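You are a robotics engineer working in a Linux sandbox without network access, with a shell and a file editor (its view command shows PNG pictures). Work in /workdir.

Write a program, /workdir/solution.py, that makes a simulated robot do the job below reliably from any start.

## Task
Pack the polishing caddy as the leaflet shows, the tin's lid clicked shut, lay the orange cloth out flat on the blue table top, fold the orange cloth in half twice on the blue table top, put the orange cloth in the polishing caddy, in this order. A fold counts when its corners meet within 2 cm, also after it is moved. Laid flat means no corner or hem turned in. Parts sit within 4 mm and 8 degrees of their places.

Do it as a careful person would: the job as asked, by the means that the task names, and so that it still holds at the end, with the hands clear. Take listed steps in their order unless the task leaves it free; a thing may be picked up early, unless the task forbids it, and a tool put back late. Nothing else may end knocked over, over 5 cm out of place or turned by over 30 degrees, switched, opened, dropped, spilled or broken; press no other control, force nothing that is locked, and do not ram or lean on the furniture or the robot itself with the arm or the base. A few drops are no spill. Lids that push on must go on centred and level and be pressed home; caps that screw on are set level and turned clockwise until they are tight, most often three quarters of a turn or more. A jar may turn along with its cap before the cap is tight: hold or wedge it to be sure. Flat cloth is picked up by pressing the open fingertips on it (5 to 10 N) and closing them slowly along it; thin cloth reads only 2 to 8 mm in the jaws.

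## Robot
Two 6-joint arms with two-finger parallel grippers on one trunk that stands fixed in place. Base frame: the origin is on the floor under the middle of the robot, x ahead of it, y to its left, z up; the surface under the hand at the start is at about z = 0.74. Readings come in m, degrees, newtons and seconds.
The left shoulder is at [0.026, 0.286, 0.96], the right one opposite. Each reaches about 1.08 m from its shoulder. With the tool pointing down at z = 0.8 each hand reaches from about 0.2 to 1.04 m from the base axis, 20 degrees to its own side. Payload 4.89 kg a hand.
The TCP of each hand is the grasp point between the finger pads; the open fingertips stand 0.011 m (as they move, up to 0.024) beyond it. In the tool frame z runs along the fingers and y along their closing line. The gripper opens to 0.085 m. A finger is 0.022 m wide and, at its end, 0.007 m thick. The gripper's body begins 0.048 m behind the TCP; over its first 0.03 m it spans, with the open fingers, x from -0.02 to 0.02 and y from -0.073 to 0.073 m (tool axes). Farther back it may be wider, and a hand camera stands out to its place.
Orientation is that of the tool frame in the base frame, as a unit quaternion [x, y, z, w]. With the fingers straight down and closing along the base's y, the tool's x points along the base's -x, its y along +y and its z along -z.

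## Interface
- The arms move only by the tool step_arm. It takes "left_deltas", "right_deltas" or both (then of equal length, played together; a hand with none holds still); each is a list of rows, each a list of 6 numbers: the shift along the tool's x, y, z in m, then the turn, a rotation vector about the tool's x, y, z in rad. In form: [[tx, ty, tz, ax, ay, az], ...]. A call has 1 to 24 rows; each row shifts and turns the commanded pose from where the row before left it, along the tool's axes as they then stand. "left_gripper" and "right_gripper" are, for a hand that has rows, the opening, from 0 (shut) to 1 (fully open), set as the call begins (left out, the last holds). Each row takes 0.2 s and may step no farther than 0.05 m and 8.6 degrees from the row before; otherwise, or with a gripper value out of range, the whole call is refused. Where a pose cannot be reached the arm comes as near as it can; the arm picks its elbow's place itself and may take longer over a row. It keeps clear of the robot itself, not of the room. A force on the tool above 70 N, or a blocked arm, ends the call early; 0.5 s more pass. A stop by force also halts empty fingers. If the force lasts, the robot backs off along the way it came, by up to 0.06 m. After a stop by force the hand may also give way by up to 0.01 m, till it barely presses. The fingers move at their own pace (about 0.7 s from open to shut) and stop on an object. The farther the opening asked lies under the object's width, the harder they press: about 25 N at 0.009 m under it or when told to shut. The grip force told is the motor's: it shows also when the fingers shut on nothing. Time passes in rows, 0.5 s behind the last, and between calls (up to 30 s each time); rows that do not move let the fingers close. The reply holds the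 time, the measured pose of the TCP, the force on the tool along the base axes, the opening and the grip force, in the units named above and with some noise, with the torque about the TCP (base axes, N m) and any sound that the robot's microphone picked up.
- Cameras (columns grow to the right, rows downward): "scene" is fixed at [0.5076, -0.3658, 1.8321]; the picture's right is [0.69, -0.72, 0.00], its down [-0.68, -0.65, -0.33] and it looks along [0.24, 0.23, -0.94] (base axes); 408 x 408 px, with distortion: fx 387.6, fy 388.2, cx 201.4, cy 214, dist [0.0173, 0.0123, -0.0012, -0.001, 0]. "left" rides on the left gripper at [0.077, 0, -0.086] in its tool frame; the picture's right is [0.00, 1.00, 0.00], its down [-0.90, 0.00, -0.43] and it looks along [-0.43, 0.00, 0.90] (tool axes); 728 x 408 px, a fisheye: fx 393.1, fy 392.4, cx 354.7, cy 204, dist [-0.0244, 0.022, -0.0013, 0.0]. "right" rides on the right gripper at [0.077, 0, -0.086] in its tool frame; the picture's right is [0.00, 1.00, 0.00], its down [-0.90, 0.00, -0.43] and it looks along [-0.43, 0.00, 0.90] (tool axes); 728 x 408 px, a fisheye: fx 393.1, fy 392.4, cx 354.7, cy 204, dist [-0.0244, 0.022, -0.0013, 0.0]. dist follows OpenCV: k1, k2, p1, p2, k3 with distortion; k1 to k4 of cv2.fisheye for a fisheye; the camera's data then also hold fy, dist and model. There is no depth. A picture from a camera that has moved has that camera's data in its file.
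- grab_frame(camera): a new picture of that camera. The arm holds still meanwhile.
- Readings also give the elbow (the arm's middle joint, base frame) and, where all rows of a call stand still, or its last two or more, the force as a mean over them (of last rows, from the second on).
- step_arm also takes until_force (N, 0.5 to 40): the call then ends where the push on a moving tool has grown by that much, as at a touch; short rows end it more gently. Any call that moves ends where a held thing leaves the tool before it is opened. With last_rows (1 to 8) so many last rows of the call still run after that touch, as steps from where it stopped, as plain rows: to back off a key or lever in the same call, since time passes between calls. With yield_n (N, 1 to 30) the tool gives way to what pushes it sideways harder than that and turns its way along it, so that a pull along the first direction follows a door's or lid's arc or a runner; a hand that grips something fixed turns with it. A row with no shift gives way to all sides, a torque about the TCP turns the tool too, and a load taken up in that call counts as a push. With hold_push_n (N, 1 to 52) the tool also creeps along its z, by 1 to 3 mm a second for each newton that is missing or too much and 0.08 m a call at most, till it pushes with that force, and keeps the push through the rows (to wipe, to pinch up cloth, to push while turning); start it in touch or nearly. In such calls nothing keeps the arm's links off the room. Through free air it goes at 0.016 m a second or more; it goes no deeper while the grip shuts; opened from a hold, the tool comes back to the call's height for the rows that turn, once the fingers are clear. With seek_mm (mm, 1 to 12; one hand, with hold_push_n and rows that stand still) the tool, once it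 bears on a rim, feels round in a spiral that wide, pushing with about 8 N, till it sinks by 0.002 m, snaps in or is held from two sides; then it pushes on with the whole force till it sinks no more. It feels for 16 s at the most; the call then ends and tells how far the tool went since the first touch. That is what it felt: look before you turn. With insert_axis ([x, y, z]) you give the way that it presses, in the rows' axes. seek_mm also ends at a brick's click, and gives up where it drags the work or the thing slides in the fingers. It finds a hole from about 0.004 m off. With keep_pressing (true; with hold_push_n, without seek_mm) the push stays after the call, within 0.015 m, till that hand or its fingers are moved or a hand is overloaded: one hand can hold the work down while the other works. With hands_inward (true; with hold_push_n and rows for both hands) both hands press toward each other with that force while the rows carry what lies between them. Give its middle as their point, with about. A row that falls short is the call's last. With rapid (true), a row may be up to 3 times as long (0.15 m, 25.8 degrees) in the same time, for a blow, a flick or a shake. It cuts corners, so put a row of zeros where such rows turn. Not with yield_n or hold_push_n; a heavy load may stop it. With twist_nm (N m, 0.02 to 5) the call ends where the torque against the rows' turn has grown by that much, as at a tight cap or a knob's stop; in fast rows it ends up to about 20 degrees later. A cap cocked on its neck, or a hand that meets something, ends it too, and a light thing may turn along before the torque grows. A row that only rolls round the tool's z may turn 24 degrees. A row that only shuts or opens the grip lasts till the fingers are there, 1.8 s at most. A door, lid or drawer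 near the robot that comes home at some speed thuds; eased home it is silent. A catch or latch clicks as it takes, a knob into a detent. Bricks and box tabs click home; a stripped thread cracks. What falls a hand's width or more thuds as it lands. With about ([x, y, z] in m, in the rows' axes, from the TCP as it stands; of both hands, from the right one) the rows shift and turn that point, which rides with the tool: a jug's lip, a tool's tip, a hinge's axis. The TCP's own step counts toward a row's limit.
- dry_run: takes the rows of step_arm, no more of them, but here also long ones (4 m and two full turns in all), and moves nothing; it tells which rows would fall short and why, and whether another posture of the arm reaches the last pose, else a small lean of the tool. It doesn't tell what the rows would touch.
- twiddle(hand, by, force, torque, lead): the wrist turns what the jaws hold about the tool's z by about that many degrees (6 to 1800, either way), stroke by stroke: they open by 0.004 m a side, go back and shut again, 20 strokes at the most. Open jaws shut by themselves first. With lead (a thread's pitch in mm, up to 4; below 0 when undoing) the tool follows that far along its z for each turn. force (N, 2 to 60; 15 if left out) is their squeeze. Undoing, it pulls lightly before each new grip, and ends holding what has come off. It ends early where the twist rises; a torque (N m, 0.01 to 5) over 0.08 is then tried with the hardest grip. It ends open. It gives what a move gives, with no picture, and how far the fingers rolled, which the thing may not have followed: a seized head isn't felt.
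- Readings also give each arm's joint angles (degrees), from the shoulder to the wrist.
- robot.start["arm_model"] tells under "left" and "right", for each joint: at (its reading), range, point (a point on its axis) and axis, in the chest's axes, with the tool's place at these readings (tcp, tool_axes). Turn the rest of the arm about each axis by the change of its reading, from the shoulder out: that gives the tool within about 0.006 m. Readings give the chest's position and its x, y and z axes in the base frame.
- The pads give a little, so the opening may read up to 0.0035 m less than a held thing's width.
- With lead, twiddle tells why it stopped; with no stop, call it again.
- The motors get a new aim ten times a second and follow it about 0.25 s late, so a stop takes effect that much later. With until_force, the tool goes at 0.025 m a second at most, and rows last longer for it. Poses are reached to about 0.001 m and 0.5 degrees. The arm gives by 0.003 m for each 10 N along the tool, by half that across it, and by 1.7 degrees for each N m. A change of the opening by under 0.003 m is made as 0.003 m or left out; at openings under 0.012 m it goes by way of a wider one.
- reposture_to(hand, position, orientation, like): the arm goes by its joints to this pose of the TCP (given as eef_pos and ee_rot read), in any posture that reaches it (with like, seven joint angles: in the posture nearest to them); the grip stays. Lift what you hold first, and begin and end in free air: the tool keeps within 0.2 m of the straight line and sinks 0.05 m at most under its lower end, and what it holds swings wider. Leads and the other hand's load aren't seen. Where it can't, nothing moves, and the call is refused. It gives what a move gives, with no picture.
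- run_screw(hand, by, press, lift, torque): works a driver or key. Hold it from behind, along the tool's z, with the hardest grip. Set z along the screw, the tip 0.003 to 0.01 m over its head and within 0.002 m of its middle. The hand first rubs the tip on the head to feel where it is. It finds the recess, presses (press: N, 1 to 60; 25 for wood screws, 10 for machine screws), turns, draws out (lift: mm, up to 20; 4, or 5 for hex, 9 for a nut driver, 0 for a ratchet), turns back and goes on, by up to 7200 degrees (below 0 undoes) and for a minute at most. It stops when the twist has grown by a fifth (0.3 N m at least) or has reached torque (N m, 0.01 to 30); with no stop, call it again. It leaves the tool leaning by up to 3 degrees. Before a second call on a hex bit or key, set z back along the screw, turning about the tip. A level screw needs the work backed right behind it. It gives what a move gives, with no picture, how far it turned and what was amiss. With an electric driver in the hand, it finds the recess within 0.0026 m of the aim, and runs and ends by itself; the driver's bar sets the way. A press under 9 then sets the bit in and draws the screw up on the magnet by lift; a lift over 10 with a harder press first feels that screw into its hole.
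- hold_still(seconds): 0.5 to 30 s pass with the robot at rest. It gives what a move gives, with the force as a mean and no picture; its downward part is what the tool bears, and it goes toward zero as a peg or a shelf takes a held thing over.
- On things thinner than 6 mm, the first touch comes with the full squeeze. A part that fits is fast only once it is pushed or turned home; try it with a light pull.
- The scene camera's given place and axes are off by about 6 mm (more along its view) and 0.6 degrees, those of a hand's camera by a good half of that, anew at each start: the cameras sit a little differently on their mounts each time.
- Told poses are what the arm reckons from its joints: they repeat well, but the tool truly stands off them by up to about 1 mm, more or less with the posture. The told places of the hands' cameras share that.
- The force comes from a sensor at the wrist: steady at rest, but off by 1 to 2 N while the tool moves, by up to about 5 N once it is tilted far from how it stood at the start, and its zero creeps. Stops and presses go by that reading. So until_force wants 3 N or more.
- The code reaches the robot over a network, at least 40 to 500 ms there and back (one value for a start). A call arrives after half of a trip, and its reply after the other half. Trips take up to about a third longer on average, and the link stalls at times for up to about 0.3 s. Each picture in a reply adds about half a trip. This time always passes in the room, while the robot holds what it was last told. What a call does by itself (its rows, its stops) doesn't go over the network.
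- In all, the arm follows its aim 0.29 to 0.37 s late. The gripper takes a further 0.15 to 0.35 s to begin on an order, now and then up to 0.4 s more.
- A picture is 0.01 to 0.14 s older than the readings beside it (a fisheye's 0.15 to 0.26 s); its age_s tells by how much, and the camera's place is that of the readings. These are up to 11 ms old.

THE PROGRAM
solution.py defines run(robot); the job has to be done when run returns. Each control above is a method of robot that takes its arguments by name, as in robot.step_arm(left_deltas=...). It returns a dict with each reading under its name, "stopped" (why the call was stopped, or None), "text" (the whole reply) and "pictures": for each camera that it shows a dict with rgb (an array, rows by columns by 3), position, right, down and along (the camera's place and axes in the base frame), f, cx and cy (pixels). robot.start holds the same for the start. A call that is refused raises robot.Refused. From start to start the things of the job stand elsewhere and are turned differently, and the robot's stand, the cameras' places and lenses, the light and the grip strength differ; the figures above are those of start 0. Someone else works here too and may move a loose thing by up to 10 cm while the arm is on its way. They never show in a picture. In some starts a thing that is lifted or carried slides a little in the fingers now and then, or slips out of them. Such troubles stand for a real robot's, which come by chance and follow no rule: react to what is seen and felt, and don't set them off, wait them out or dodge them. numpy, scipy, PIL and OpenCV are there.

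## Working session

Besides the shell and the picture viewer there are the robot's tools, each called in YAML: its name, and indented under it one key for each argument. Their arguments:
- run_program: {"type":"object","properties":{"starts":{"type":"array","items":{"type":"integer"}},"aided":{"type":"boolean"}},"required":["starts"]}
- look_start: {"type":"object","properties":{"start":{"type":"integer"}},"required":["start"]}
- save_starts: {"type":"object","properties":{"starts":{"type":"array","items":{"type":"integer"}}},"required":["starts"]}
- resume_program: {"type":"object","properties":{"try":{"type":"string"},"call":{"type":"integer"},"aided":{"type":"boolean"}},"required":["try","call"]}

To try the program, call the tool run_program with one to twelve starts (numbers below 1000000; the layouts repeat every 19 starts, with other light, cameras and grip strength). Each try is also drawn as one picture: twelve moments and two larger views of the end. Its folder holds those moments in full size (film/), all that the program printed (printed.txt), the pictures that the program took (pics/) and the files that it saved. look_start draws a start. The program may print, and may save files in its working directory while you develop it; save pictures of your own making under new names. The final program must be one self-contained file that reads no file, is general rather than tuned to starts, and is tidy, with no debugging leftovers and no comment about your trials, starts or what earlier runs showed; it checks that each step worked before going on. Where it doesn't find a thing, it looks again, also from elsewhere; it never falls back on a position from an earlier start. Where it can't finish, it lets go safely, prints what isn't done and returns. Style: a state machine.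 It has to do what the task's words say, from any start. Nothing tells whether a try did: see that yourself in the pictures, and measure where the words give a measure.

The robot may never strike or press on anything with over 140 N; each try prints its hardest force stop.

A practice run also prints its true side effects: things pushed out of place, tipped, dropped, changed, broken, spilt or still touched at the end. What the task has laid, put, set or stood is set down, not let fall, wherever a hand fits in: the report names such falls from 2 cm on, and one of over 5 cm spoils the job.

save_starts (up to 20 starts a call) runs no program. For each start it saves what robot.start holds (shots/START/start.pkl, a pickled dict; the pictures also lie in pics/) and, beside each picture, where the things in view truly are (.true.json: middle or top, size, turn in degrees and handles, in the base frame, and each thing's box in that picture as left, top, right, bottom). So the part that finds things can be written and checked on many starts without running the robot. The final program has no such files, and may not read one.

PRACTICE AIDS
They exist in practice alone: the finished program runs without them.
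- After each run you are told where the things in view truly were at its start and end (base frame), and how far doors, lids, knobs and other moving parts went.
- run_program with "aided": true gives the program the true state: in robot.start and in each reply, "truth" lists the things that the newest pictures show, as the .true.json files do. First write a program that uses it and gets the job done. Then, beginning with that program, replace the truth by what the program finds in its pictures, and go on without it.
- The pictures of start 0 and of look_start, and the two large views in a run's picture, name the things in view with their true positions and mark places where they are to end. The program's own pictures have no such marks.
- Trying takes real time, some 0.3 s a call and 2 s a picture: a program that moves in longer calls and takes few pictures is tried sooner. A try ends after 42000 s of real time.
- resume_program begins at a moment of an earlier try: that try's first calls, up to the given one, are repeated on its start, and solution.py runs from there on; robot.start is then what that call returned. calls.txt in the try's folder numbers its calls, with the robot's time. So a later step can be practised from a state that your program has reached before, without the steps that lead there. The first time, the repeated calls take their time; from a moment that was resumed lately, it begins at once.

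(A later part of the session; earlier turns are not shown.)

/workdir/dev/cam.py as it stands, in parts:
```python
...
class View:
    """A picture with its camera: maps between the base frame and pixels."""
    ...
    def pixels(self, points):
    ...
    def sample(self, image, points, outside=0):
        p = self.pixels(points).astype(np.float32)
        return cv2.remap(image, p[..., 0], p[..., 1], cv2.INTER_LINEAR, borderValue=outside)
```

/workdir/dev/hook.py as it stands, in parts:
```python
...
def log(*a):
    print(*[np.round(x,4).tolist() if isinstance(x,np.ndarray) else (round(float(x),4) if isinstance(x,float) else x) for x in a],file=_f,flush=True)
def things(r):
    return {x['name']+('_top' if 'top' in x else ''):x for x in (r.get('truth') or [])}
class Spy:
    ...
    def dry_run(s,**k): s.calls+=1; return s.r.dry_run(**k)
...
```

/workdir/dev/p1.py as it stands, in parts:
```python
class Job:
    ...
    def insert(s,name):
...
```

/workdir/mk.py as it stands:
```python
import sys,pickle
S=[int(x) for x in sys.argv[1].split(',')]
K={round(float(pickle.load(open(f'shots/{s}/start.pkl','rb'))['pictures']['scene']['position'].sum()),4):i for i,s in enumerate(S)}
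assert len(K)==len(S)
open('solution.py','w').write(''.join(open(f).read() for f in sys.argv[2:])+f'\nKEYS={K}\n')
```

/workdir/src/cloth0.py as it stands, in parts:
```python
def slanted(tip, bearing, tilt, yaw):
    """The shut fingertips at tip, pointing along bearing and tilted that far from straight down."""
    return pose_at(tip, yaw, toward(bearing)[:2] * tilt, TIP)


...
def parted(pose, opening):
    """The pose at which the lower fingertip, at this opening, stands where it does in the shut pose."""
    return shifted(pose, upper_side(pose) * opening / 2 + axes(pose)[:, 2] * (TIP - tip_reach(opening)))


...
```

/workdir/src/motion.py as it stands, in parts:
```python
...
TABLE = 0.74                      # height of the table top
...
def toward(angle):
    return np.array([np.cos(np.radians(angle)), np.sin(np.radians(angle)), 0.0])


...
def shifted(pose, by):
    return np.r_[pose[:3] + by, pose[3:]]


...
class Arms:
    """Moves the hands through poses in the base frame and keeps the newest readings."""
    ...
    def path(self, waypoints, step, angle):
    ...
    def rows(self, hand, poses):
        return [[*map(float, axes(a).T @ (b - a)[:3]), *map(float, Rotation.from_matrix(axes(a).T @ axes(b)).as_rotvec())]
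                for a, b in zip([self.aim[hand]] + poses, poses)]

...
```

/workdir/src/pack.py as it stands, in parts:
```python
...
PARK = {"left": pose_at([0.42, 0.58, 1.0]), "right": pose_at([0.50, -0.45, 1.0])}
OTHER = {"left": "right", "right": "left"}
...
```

```bash
cd /workdir && for s in 2 3 7; do cut -c1-330 runs/018_start$s/log.txt; done
```

```text
xf 0.32
turn 0.08 70 55 {'right': np.float64(0.109), 'left': np.float64(-0.057)} left hand would fall short: row 2, 3, 4, 5, 6, 7, 8 (row 2: the arm would meet the robot's body; short by 0.132 m and 21.0 degrees; another posture of the arm reaches the last pose) | right hand would fall short: row 3, 4, 5 (row 3: the arm would meet the r
turn 0.08 70 68 {'right': np.float64(0.076), 'left': np.float64(-0.059)} left hand would fall short: row 2, 3, 4, 5, 6, 7, 8, 9, 10 (row 2: the arm would meet the robot's body; short by 0.141 m and 27.0 degrees; another posture of the arm reaches the last pose) | right hand would fall short: row 3, 4, 5, 6, 7, 8 (row 3: the arm 
corner 0.08 75 55 {'left': np.float64(0.174), 'right': np.float64(0.143)} right hand would fall short: row 3, 4 (row 3: the arm would meet the robot's body; short by 0.04 m and 0.0 degrees; no clear posture reaches the last pose from here; it does with the tool turned by [-14.0, 4.0, 0.0] degrees about the base axes)
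corner 0.08 75 68 {'left': np.float64(0.174), 'right': np.float64(0.11)} right hand would fall short: row 3, 4 (row 3: the arm would meet the robot's body; short by 0.097 m and 0.0 degrees; no clear posture reaches the last pose from here; it does with the tool turned by [-9.0, 7.0, 10.0] degrees about the base axes)
corner 0.08 60 55 {'left': np.float64(0.174), 'right': np.float64(0.14)} right hand would fall short: row 3, 4 (row 3: the arm would meet the robot's body; short by 0.055 m and 0.0 degrees; no clear posture reaches the last pose from here; it does with the tool turned by [-13.0, 7.0, 0.0] degrees about the base axes)
corner 0.08 60 68 {'left': np.float64(0.174), 'right': np.float64(0.106)} right hand would fall short: row 3, 4 (row 3: the arm would meet the robot's body; short by 0.114 m and 0.0 degrees; no clear posture reaches the last pose from here; it does with the tool turned by [11.0, -2.0, 10.0] degrees about the base axes)
turn 0.16 70 55 {'right': np.float64(0.133), 'left': np.float64(-0.031)} left hand would fall short: row 2, 3, 4, 5, 6, 7, 8 (row 2: the arm would meet the robot's body; short by 0.085 m and 17.0 degrees; another posture of the arm reaches the last pose) | right hand would fall short: row 3, 4, 5 (row 3: the arm would meet the r
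turn 0.16 70 68 {'right': np.float64(0.14), 'left': np.float64(-0.025)} left hand would fall short: row 2, 3, 4, 5, 6, 7, 8, 9 (row 2: the arm would meet the robot's body; short by 0.087 m and 21.0 degrees; another posture of the arm reaches the last pose) | right hand would fall short: row 3, 4, 5, 6, 7 (row 3: the arm would me
corner 0.16 75 55 {'left': np.float64(0.174), 'right': np.float64(0.191)} right hand would fall short: row 3, 4 (row 3: the arm would meet the robot's body; short by 0.036 m and 0.0 degrees; no clear posture reaches the last pose from here; it does with the tool turned by [-14.0, 4.0, 0.0] degrees about the base axes)
corner 0.16 75 68 {'left': np.float64(0.174), 'right': np.float64(0.18)} right hand would fall short: row 3, 4 (row 3: the arm would meet the robot's body; short by 0.095 m and 0.0 degrees; another posture of the arm reaches the last pose)
corner 0.16 60 55 {'left': np.float64(0.174), 'right': np.float64(0.165)} right hand would fall short: row 3, 4 (row 3: the arm would meet the robot's body; short by 0.055 m and 0.0 degrees; no clear posture reaches the last pose from here; it does with the tool turned by [-13.0, 7.0, 0.0] degrees about the base axes)
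corner 0.16 60 68 {'left': np.float64(0.174), 'right': np.float64(0.163)} right hand would fall short: row 3, 4 (row 3: the arm would meet the robot's body; short by 0.115 m and 0.0 degrees; no clear posture reaches the last pose from here; it does with the tool turned by [3.0, 5.0, 14.0] degrees about the base axes)
turn 0.24 70 55 {'right': np.float64(0.141), 'left': np.float64(0.016)} left hand would fall short: row 2, 3, 4, 5, 6, 7 (row 2: the arm would meet the robot's body; short by 0.033 m and 8.0 degrees; another posture of the arm reaches the last pose) | right hand would fall short: row 3, 4, 5 (row 3: the arm would meet the robot'
turn 0.24 70 68 {'right': np.float64(0.147), 'left': np.float64(0.03)} left hand would fall short: row 2, 3, 4, 5, 6, 7, 8 (row 2: the arm would meet the robot's body; short by 0.025 m and 8.0 degrees; another posture of the arm reaches the last pose) | right hand would fall short: row 3, 4, 5, 6, 7 (row 3: the arm would meet th
corner 0.24 75 55 {'left': np.float64(0.174), 'right': np.float64(0.184)} right hand would fall short: row 3, 4 (row 3: the arm would meet the robot's body; short by 0.032 m and 0.0 degrees; another posture of the arm reaches the last pose)
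corner 0.24 75 68 {'left': np.float64(0.174), 'right': np.float64(0.177)} right hand would fall short: row 3 (row 3: the arm would meet the robot's body; short by 0.087 m and 0.0 degrees; another posture of the arm reaches the last pose)
corner 0.24 60 55 {'left': np.float64(0.174), 'right': np.float64(0.159)} right hand would fall short: row 3, 4 (row 3: the arm would meet the robot's body; short by 0.055 m and 0.0 degrees; no clear posture reaches the last pose from here; it does with the tool turned by [-13.0, 7.0, 0.0] degrees about the base axes)
corner 0.24 60 68 {'left': np.float64(0.174), 'right': np.float64(0.159)} right hand would fall short: row 3, 4 (row 3: the arm would meet the robot's body; short by 0.115 m and 0.0 degrees; no clear posture reaches the last pose from here; it does with the tool turned by [3.0, 5.0, 14.0] degrees about the base axes)
xf 0.37
turn 0.08 70 55 {'right': np.float64(0.112), 'left': np.float64(-0.008)} left hand would fall short: row 2, 3, 4, 5, 6 (row 2: the arm would meet the robot's body; short by 0.021 m and 4.0 degrees; another posture of the arm reaches the last pose) | right hand would fall short: row 3 (row 3: the arm would meet the robot's body; 
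turn 0.08 70 68 {'right': np.float64(0.104), 'left': np.float64(-0.012)} left hand would fall short: row 2, 3, 4, 5, 6 (row 2: the arm would meet the robot's body; short by 0.036 m and 8.0 degrees; another posture of the arm reaches the last pose) | right hand would fall short: row 3 (row 3: the arm would meet the robot's body; 
corner 0.08 75 55 {'left': np.float64(0.174), 'right': np.float64(0.17)} every row is in reach
corner 0.08 75 68 {'left': np.float64(0.174), 'right': np.float64(0.139)} every row is in reach
corner 0.08 60 55 {'left': np.float64(0.174), 'right': np.float64(0.16)} right hand would fall short: row 3, 4 (row 3: the arm would meet the robot's body; short by 0.045 m and 0.0 degrees; no clear posture reaches the last pose from here; it does with the tool turned by [-13.0, 8.0, 0.0] degrees about the base axes)
corner 0.08 60 68 {'left': np.float64(0.174), 'right': np.float64(0.126)} right hand would fall short: row 3, 4 (row 3: the arm would meet the robot's body; short by 0.104 m and 0.0 degrees; no clear posture reaches the last pose from here; it does with the tool turned by [-7.0, 9.0, 10.0] degrees about the base axes)
turn 0.16 70 55 {'right': np.float64(0.126), 'left': np.float64(0.015)} left hand would fall short: row 2, 3, 4, 5 (row 2: the arm would meet the robot's body; short by 0.029 m and 5.0 degrees; another posture of the arm reaches the last pose)
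turn 0.16 70 68 {'right': np.float64(0.135), 'left': np.float64(0.018)} left hand would fall short: row 2, 3, 4, 5, 6 (row 2: the arm would meet the robot's body; short by 0.04 m and 9.0 degrees; another posture of the arm reaches the last pose)
corner 0.16 75 55 {'left': np.float64(0.174), 'right': np.float64(0.198)} every row is in reach
corner 0.16 75 68 {'left': np.float64(0.174), 'right': np.float64(0.187)} every row is in reach
corner 0.16 60 55 {'left': np.float64(0.174), 'right': np.float64(0.171)} right hand would fall short: row 3, 4 (row 3: the arm would meet the robot's body; short by 0.043 m and 0.0 degrees; no clear posture reaches the last pose from here; it does with the tool turned by [-13.0, 8.0, 0.0] degrees about the base axes)
corner 0.16 60 68 {'left': np.float64(0.174), 'right': np.float64(0.167)} right hand would fall short: row 3, 4 (row 3: the arm would meet the robot's body; short by 0.103 m and 0.0 degrees; another posture of the arm reaches the last pose)
turn 0.24 70 55 {'right': np.float64(0.116), 'left': np.float64(0.055)} every row is in reach
turn 0.24 70 68 {'right': np.float64(0.116), 'left': np.float64(0.064)} every row is in reach
corner 0.24 75 55 {'left': np.float64(0.174), 'right': np.float64(0.189)} every row is in reach
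corner 0.24 75 68 {'left': np.float64(0.174), 'right': np.float64(0.181)} every row is in reach
corner 0.24 60 55 {'left': np.float64(0.174), 'right': np.float64(0.164)} right hand would fall short: row 3, 4 (row 3: the arm would meet the robot's body; short by 0.039 m and 0.0 degrees; another posture of the arm reaches the last pose)
corner 0.24 60 68 {'left': np.float64(0.174), 'right': np.float64(0.163)} right hand would fall short: row 3, 4 (row 3: the arm would meet the robot's body; short by 0.102 m and 0.0 degrees; another posture of the arm reaches the last pose)
xf 0.52
turn 0.08 70 55 {'right': np.float64(0.061), 'left': np.float64(0.074)} every row is in reach
turn 0.08 70 68 {'right': np.float64(0.061), 'left': np.float64(0.074)} every row is in reach
corner 0.08 75 55 {'left': np.float64(0.174), 'right': np.float64(0.227)} every row is in reach
corner 0.08 75 68 {'left': np.float64(0.174), 'right': np.float64(0.211)} every row is in reach
corner 0.08 60 55 {'left': np.float64(0.174), 'right': np.float64(0.195)} every row is in reach
corner 0.08 60 68 {'left': np.float64(0.174), 'right': np.float64(0.185)} every row is in reach
turn 0.16 70 55 {'right': np.float64(0.03), 'left': np.float64(0.086)} every row is in reach
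turn 0.16 70 68 {'right': np.float64(0.03), 'left': np.float64(0.086)} every row is in reach
corner 0.16 75 55 {'left': np.float64(0.174), 'right': np.float64(0.214)} every row is in reach
corner 0.16 75 68 {'left': np.float64(0.174), 'right': np.float64(0.199)} every row is in reach
corner 0.16 60 55 {'left': np.float64(0.174), 'right': np.float64(0.185)} every row is in reach
corner 0.16 60 68 {'left': np.float64(0.174), 'right': np.float64(0.178)} every row is in reach
turn 0.24 70 55 {'right': np.float64(-0.009), 'left': np.float64(0.074)} right hand would fall short: row 22 (row 22: joint 3 at its end (1 is at the shoulder); short by 0.007 m and 2.0 degrees; no clear posture reaches the last pose from here)
turn 0.24 70 68 {'right': np.float64(-0.009), 'left': np.float64(0.074)} right hand would fall short: row 22 (row 22: joint 3 at its end (1 is at the shoulder); short by 0.007 m and 2.0 degrees; no clear posture reaches the last pose from here)
corner 0.24 75 55 {'left': np.float64(0.174), 'right': np.float64(0.204)} every row is in reach
corner 0.24 75 68 {'left': np.float64(0.174), 'right': np.float64(0.191)} every row is in reach
corner 0.24 60 55 {'left': np.float64(0.174), 'right': np.float64(0.178)} every row is in reach
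corner 0.24 60 68 {'left': np.float64(0.174), 'right': np.float64(0.172)} every row is in reach
```

```bash
cd /workdir && cat > dev/d2.py <<'E'
import re
def run(robot):
    T=things(robot.start); xf=T['blue table top_top']['top'][0]-0.39; A=Arms(robot); log('xf',xf)
    def dry(h,P,o):
        k={h+'_deltas':A.rows(h,[A.aim[h]]+P),OTHER[h]+'_deltas':A.rows(OTHER[h],[PARK[OTHER[h]]]*(len(P)+1))}
        t=robot.dry_run(**k)['text']
        if 'every row' in t: return 'ok'
        m=re.search(r'\(row (\d+): (.*?); short by ([\d.]+) m',t); return ('B' if 'body' in m[2] else 'J')+m[1]+':'+str(int(float(m[3])*1000))
    for h,s,ys in(('right',1,(-0.1,0.0,0.1,0.2,0.3,0.4)),('left',-1,(0.15,0.25,0.32,0.39,0.46,0.55))):
      for dy in(90,-90):
        if h=='left' and dy==-90: continue
        for t in(45,55,68):
          for b in(76,82,88):
            R=[]
            for y in ys:
                P=slanted(np.array([xf-0.016,y,TABLE]),s*b,t,s*b+dy); pre=shifted(parted(P,0.06),-toward(s*b)*0.05-Z*0.025)
                R.append(dry(h,[(A.aim[h]+shifted(pre,Z*0.15))/2,shifted(pre,Z*0.15),pre,P],None))
            log(h,dy,'tilt',t,'b',b,*['%-7s'%r for r in R])
E
python3 mk.py 2,3 src/motion.py dev/hook.py src/pack.py src/cloth0.py dev/d2.py
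cat > tmp/edge0.py <<'E'
import sys,glob,pickle,numpy as np,cv2
sys.path.insert(0,'dev'); from cam import View
def load(f):
    d=pickle.load(open(f,'rb'))
    if 'rgb' not in d: d['rgb']=cv2.imread(f[:-4]+'.png')[...,::-1].copy()
    return d
out=[];ims=[]
for f in sorted(glob.glob('runs/017_start*/p0[0-5]_survey*.pkl')):
    d=load(f); v=View(d); xf=d['all']['blue table top_top']['top'][0]-0.39
    xs=np.arange(-0.03,0.03,0.0005); ys=v.origin[1]+np.arange(-0.08,0.08,0.001)
    P=np.stack([*np.meshgrid(xf+xs,ys),np.full((len(ys),len(xs)),0.74)],-1); px=v.pixels(P)
    if px[...,1].min()<2 or px[...,1].max()>400 or px[...,0].min()<0 or px[...,0].max()>727: continue
    im=v.sample(v.rgb,P); pr=np.median(im.astype(float),0); b=np.log(pr[:,2]+5)-np.log(pr[:,0]+5)
    g=np.convolve(b,[1,1,0,-1,-1],'valid'); out.append((f.split('/')[1][4:]+f[-17:-13],round(v.origin[0]-xf,2),xs[2+np.argmax(g)]*1000)); ims.append(im)
print([(round(a[1],2),round(a[2],1)) for a in out]); print(np.median([a[2] for a in out]))
cv2.imwrite('tmp/m.png',np.vstack([np.hstack(ims[i*10:i*10+10]) for i in range(min(3,len(ims)//10))])[...,::-1])
E
python3 tmp/edge0.py
```

```text
[(np.float64(-0.04), np.float64(-15.5)), (np.float64(-0.04), np.float64(-10.0)), (np.float64(-0.04), np.float64(-11.5)), (np.float64(-0.04), np.float64(-16.5)), (np.float64(-0.04), np.float64(-14.0)), (np.float64(-0.04), np.float64(-15.0))]
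-14.499999999999986Traceback (most recent call last):
  File "/workdir/tmp/edge0.py", line 16, in <module>
    cv2.imwrite('tmp/m.png',np.vstack([np.hstack(ims[i*10:i*10+10]) for i in range(min(3,len(ims)//10))])[...,::-1])
                            ~~~~~~~~~^^^^^^^^^^^^^^^^^^^^^^^^^^^^^^^^^^^^^^^^^^^^^^^^^^^^^^^^^^^^^^^^^^^^
    return _nx.concatenate(arrs, 0, dtype=dtype, casting=casting)
           ~~~~~~~~~~~~~~~^^^^^^^^^^^^^^^^^^^^^^^^^^^^^^^^^^^^^^^
ValueError: need at least one array to concatenate
```

run_program:
  starts: [2,3]
  aided: true

```text
start 2: the program ran to its end; ended at 36 s after 162 calls; force stops 0; side effects: none; picture: runs/019_start2/film.png
truly, at the start (base frame, m): polishing caddy middle [0.623, -0.321, 0.755], turned 49.0 degrees; wax tin middle [0.487, 0.24, 0.757], turned -153.0 degrees; polish bottle middle [0.779, 0.235, 0.788], turned -23.0 degrees; tire shine bottle middle [0.774, 0.177, 0.783], turned 100.0 degrees; glass cleaner bottle middle [0.606, 0.449, 0.778], turned 156.0 degrees; wax tin lid middle [0.381, 0.307, 0.746], turned 125.0 degrees; orange cloth middle [0.532, 0.081, 0.743], its own corners [[0.386, 0.182, 0.741], [0.436, -0.121, 0.747], [0.506, 0.172, 0.742], [0.691, 0.226, 0.741]], 64% lying open; blue table top top [0.71, 0.03, 0.74], turned -90.0 degrees; polishing caddy top [0.649, -0.343, 0.744], turned 49.0 degrees; caddy leaflet middle [0.975, -0.157, 0.873], turned -91.0 degrees
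truly, at the end (base frame, m): polishing caddy middle [0.623, -0.321, 0.755], turned 49.0 degrees; wax tin middle [0.487, 0.24, 0.757], turned -153.0 degrees; polish bottle middle [0.779, 0.235, 0.788], turned -23.0 degrees; tire shine bottle middle [0.774, 0.177, 0.783], turned 100.0 degrees; glass cleaner bottle middle [0.606, 0.449, 0.778], turned 156.0 degrees; wax tin lid middle [0.381, 0.307, 0.746], turned 125.0 degrees; orange cloth middle [0.532, 0.081, 0.743], its own corners [[0.386, 0.182, 0.741], [0.436, -0.121, 0.747], [0.506, 0.172, 0.742], [0.691, 0.226, 0.741]], 64% lying open; blue table top top [0.71, 0.03, 0.74], turned -90.0 degrees; polishing caddy top [0.649, -0.343, 0.744], turned 49.0 degrees; caddy leaflet middle [0.975, -0.157, 0.873], turned -91.0 degrees

start 3: the program ran to its end; ended at 26 s after 162 calls; force stops 0; side effects: none; picture: runs/019_start3/film.png
truly, at the start (base frame, m): polishing caddy middle [0.593, -0.405, 0.755], turned -18.0 degrees; wax tin middle [0.592, 0.236, 0.757], turned -125.0 degrees; polish bottle middle [0.66, 0.149, 0.788], turned 153.0 degrees; tire shine bottle middle [0.724, 0.156, 0.783], turned -27.0 degrees; glass cleaner bottle middle [0.583, 0.358, 0.778], turned -3.0 degrees; wax tin lid middle [0.749, 0.343, 0.746], turned 26.0 degrees; orange cloth middle [0.582, -0.019, 0.743], its own corners [[0.437, 0.082, 0.741], [0.486, -0.221, 0.747], [0.556, 0.072, 0.742], [0.741, 0.126, 0.741]], 64% lying open; blue table top top [0.76, -0.07, 0.74], turned -90.0 degrees; polishing caddy top [0.582, -0.437, 0.744], turned -18.0 degrees; caddy leaflet middle [0.902, -0.336, 0.873], turned -86.0 degrees
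truly, at the end (base frame, m): polishing caddy middle [0.593, -0.405, 0.755], turned -18.0 degrees; wax tin middle [0.592, 0.236, 0.757], turned -125.0 degrees; polish bottle middle [0.66, 0.149, 0.788], turned 153.0 degrees; tire shine bottle middle [0.724, 0.156, 0.783], turned -27.0 degrees; glass cleaner bottle middle [0.583, 0.358, 0.778], turned -3.0 degrees; wax tin lid middle [0.749, 0.343, 0.746], turned 26.0 degrees; orange cloth middle [0.582, -0.019, 0.743], its own corners [[0.437, 0.082, 0.741], [0.486, -0.221, 0.747], [0.556, 0.072, 0.742], [0.741, 0.126, 0.741]], 64% lying open; blue table top top [0.76, -0.07, 0.74], turned -90.0 degrees; polishing caddy top [0.582, -0.437, 0.744], turned -18.0 degrees; caddy leaflet middle [0.902, -0.336, 0.873], turned -86.0 degrees
```

```bash
cd /workdir && for s in 2 3; do cut -c1-330 runs/019_start$s/log.txt; done
```

```text
xf 0.32
right 90 tilt 45 b 76 B3:34   ok      ok      ok      ok      J3:18  
right 90 tilt 45 b 82 B3:8    ok      ok      ok      ok      J4:144 
right 90 tilt 45 b 88 J3:23   ok      ok      ok      ok      ok     
right 90 tilt 55 b 76 B3:66   B3:32   B4:40   B4:36   B4:29   J3:16  
right 90 tilt 55 b 82 B3:38   B4:150  B4:21   ok      ok      ok     
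right 90 tilt 55 b 88 J3:46   ok      ok      ok      ok      ok     
right 90 tilt 68 b 76 B3:96   B3:91   B4:98   B4:95   ok      J3:12  
right 90 tilt 68 b 82 J3:63   B3:69   B4:77   ok      ok      ok     
right 90 tilt 68 b 88 J3:72   B3:27   ok      ok      ok      ok     
right -90 tilt 45 b 76 B3:24   ok      ok      ok      ok      J3:67  
right -90 tilt 45 b 82 B3:6    ok      ok      ok      ok      J3:52  
right -90 tilt 45 b 88 B4:122  ok      ok      ok      ok      J3:35  
right -90 tilt 55 b 76 B3:46   B3:23   B4:40   B4:36   B4:29   J3:58  
right -90 tilt 55 b 82 B3:22   B4:148  B4:21   ok      ok      J3:39  
right -90 tilt 55 b 88 B4:139  ok      ok      ok      ok      J3:23  
right -90 tilt 68 b 76 B3:63   B3:69   B4:98   B4:95   ok      J3:44  
right -90 tilt 68 b 82 B3:29   B3:44   B4:77   ok      ok      J3:25  
right -90 tilt 68 b 88 B4:133  B3:12   ok      ok      ok      J3:7   
left 90 tilt 45 b 76 B3:120  B3:91   B3:55   B3:8    ok      ok     
left 90 tilt 45 b 82 B3:81   B3:70   B3:35   ok      ok      ok     
left 90 tilt 45 b 88 B4:117  B3:45   B3:12   ok      ok      ok     
left 90 tilt 55 b 76 B3:146  B3:97   B3:55   ok      ok      ok     
left 90 tilt 55 b 82 B3:117  B3:76   B3:34   ok      ok      ok     
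left 90 tilt 55 b 88 B3:72   B3:51   B3:7    ok      ok      ok     
left 90 tilt 68 b 76 B3:162  B3:101  B3:52   ok      ok      ok     
left 90 tilt 68 b 82 B3:135  B3:78   B3:27   ok      ok      ok     
left 90 tilt 68 b 88 B3:100  B3:50   ok      ok      ok      ok     
xf 0.37
right 90 tilt 45 b 76 B4:118  ok      ok      ok      ok      ok     
right 90 tilt 45 b 82 ok      ok      ok      ok      ok      ok     
right 90 tilt 45 b 88 J3:11   ok      ok      ok      ok      ok     
right 90 tilt 55 b 76 B3:26   ok      ok      ok      ok      ok     
right 90 tilt 55 b 82 J3:15   ok      ok      ok      ok      ok     
right 90 tilt 55 b 88 J3:22   ok      ok      ok      ok      ok     
right 90 tilt 68 b 76 B3:56   B3:38   ok      ok      ok      ok     
right 90 tilt 68 b 82 J3:32   B4:39   ok      ok      ok      ok     
right 90 tilt 68 b 88 J3:39   ok      ok      ok      ok      ok     
right -90 tilt 45 b 76 B4:118  ok      ok      ok      ok      J3:9   
right -90 tilt 45 b 82 ok      ok      ok      ok      ok      ok     
right -90 tilt 45 b 88 ok      ok      ok      ok      ok      ok     
right -90 tilt 55 b 76 B3:14   ok      ok      ok      ok      J3:9   
right -90 tilt 55 b 82 B4:125  ok      ok      ok      ok      ok     
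right -90 tilt 55 b 88 ok      ok      ok      ok      ok      ok     
right -90 tilt 68 b 76 B3:30   B4:105  ok      ok      ok      ok     
right -90 tilt 68 b 82 B4:137  B4:39   ok      ok      ok      ok     
right -90 tilt 68 b 88 ok      ok      ok      ok      ok      ok     
left 90 tilt 45 b 76 B4:137  B4:144  B4:33   ok      ok      ok     
left 90 tilt 45 b 82 B4:89   B4:48   ok      ok      ok      ok     
left 90 tilt 45 b 88 ok      ok      ok      ok      ok      ok     
left 90 tilt 55 b 76 B3:3    B3:13   B4:148  ok      ok      ok     
left 90 tilt 55 b 82 B4:108  ok      ok      ok      ok      ok     
left 90 tilt 55 b 88 ok      ok      ok      ok      ok      ok     
left 90 tilt 68 b 76 B4:151  B3:23   B3:4    ok      ok      ok     
left 90 tilt 68 b 82 B4:74   ok      ok      ok      ok      ok     
left 90 tilt 68 b 88 ok      ok      ok      ok      ok      ok     
```

```bash
cd /workdir && cat > dev/data.py <<'E'
import sys,glob,pickle,numpy as np,cv2
def load(f):
    f=f[:-4]+'.pkl'; d=pickle.load(open(f,'rb'))
    if 'rgb' not in d: d['rgb']=cv2.imread(f[:-4]+'.png')[...,::-1].copy()
    return d
E
cat > tmp/edge0.py <<'E'
import sys; sys.path.insert(0,'dev'); from cam import View; from data import *
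out=[];ims=[]
for f in sorted(glob.glob('runs/015_start*/p0[17]*.pkl')+glob.glob('runs/017_start*/p0[0-5]_survey*.pkl')):
    d=load(f); v=View(d); xf=d['all']['blue table top_top']['top'][0]-0.39 if 'all' in d else 0.47
    xs=np.arange(-0.04,0.02,0.0005); best=None
    for y0 in np.arange(-0.6,0.6,0.04):
        ys=y0+np.arange(-0.03,0.03,0.0005)
        P=np.stack([*np.meshgrid(xf+xs,ys),np.full((len(ys),len(xs)),0.74)],-1); px=v.pixels(P)
        if px[...,1].min()<2 or px[...,1].max()>250 or px[...,0].min()<0 or px[...,0].max()>727: continue
        im=v.sample(v.rgb,P)
        if (im[...,0].astype(int)-im[...,2]).max()>60 or im.max(-1).min()<40: continue
        dd=abs(y0-v.origin[1])
        if best is None or dd<best[0]: best=(dd,im)
    if best is None: continue
    im=best[1]; pr=np.median(im.astype(float),0); b=np.log(pr[:,2]+5)-np.log(pr[:,0]+5)
    g=np.convolve(b,[1,1,0,-1,-1],'valid'); out.append((float(round(v.origin[0]-xf,2)),float(round(xs[2+np.argmax(g)]*1000,1)))); im=im.copy(); im[:10,80]=255; ims.append(im)
print(out); print(np.median([a[1] for a in out]))
ims=ims[::max(1,len(ims)//24)]
cv2.imwrite('tmp/m.png',np.vstack([np.hstack(ims[i*8:i*8+8]) for i in range(min(3,len(ims)//8))])[...,::-1])
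E
python3 tmp/edge0.py
```

```text
[(-0.02, -9.0), (-0.02, -10.0), (-0.02, -14.0), (-0.02, -14.0), (-0.02, -10.5), (-0.02, -10.0), (-0.02, -19.5), (-0.02, -20.0), (-0.02, -9.0), (-0.02, -9.5), (-0.02, -9.5), (-0.02, -9.5), (-0.02, -10.5), (-0.02, -10.5), (-0.02, -8.0), (-0.02, -9.5), (-0.02, -12.0), (-0.02, -11.5), (-0.02, -6.5), (-0.02, -6.5), (-0.02, -14.5), (-0.02, -9.5), (-0.04, -15.5), (-0.04, -10.0), (0.07, -11.5), (0.07, -9.5), (0.07, -6.0), (0.07, -8.0), (0.01, -11.0), (0.12, -8.5), (0.12, -12.5), (0.12, -13.5), (0.12, -6.0), (0.01, -11.0), (0.01, -9.5), (0.12, -8.0), (0.12, -8.5), (0.12, -9.0), (0.12, -9.5), (-0.04, -11.5), (-0.04, -17.0), (0.07, -7.5), (0.07, -10.5), (0.07, -9.0), (0.07, -13.5), (0.17, -12.0), (0.17, -11.5), (0.17, -8.5), (0.17, -11.0), (0.01, -11.5), (0.01, -10.5), (0.12, -5.5), (0.12, -7.5), (0.12, -11.0), (0.12, -8.5), (0.17, -5.5), (0.17, -6.0), (0.17, -6.5), (0.17, -8.5), (0.27, -12.5), (0.27, -15.0), (0.27, -7.5), (0.27, -15.5), (0.22, -6.5), (0.22, -12.5), (0.22, -4.5), (0.22, -5.0), (0.27, -5.5), (0.27, -10.0), (0.27, -9.5), (0.27, -2.5), (0.22, -7.0), (0.22, -4.5), (0.22, -14.0), (0.22, -2.0), (-0.04, -14.0), (-0.04, -15.0), (0.07, -12.0), (0.07, -7.5), (0.07, -8.5), (0.07, -11.5)]
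-9.5
```

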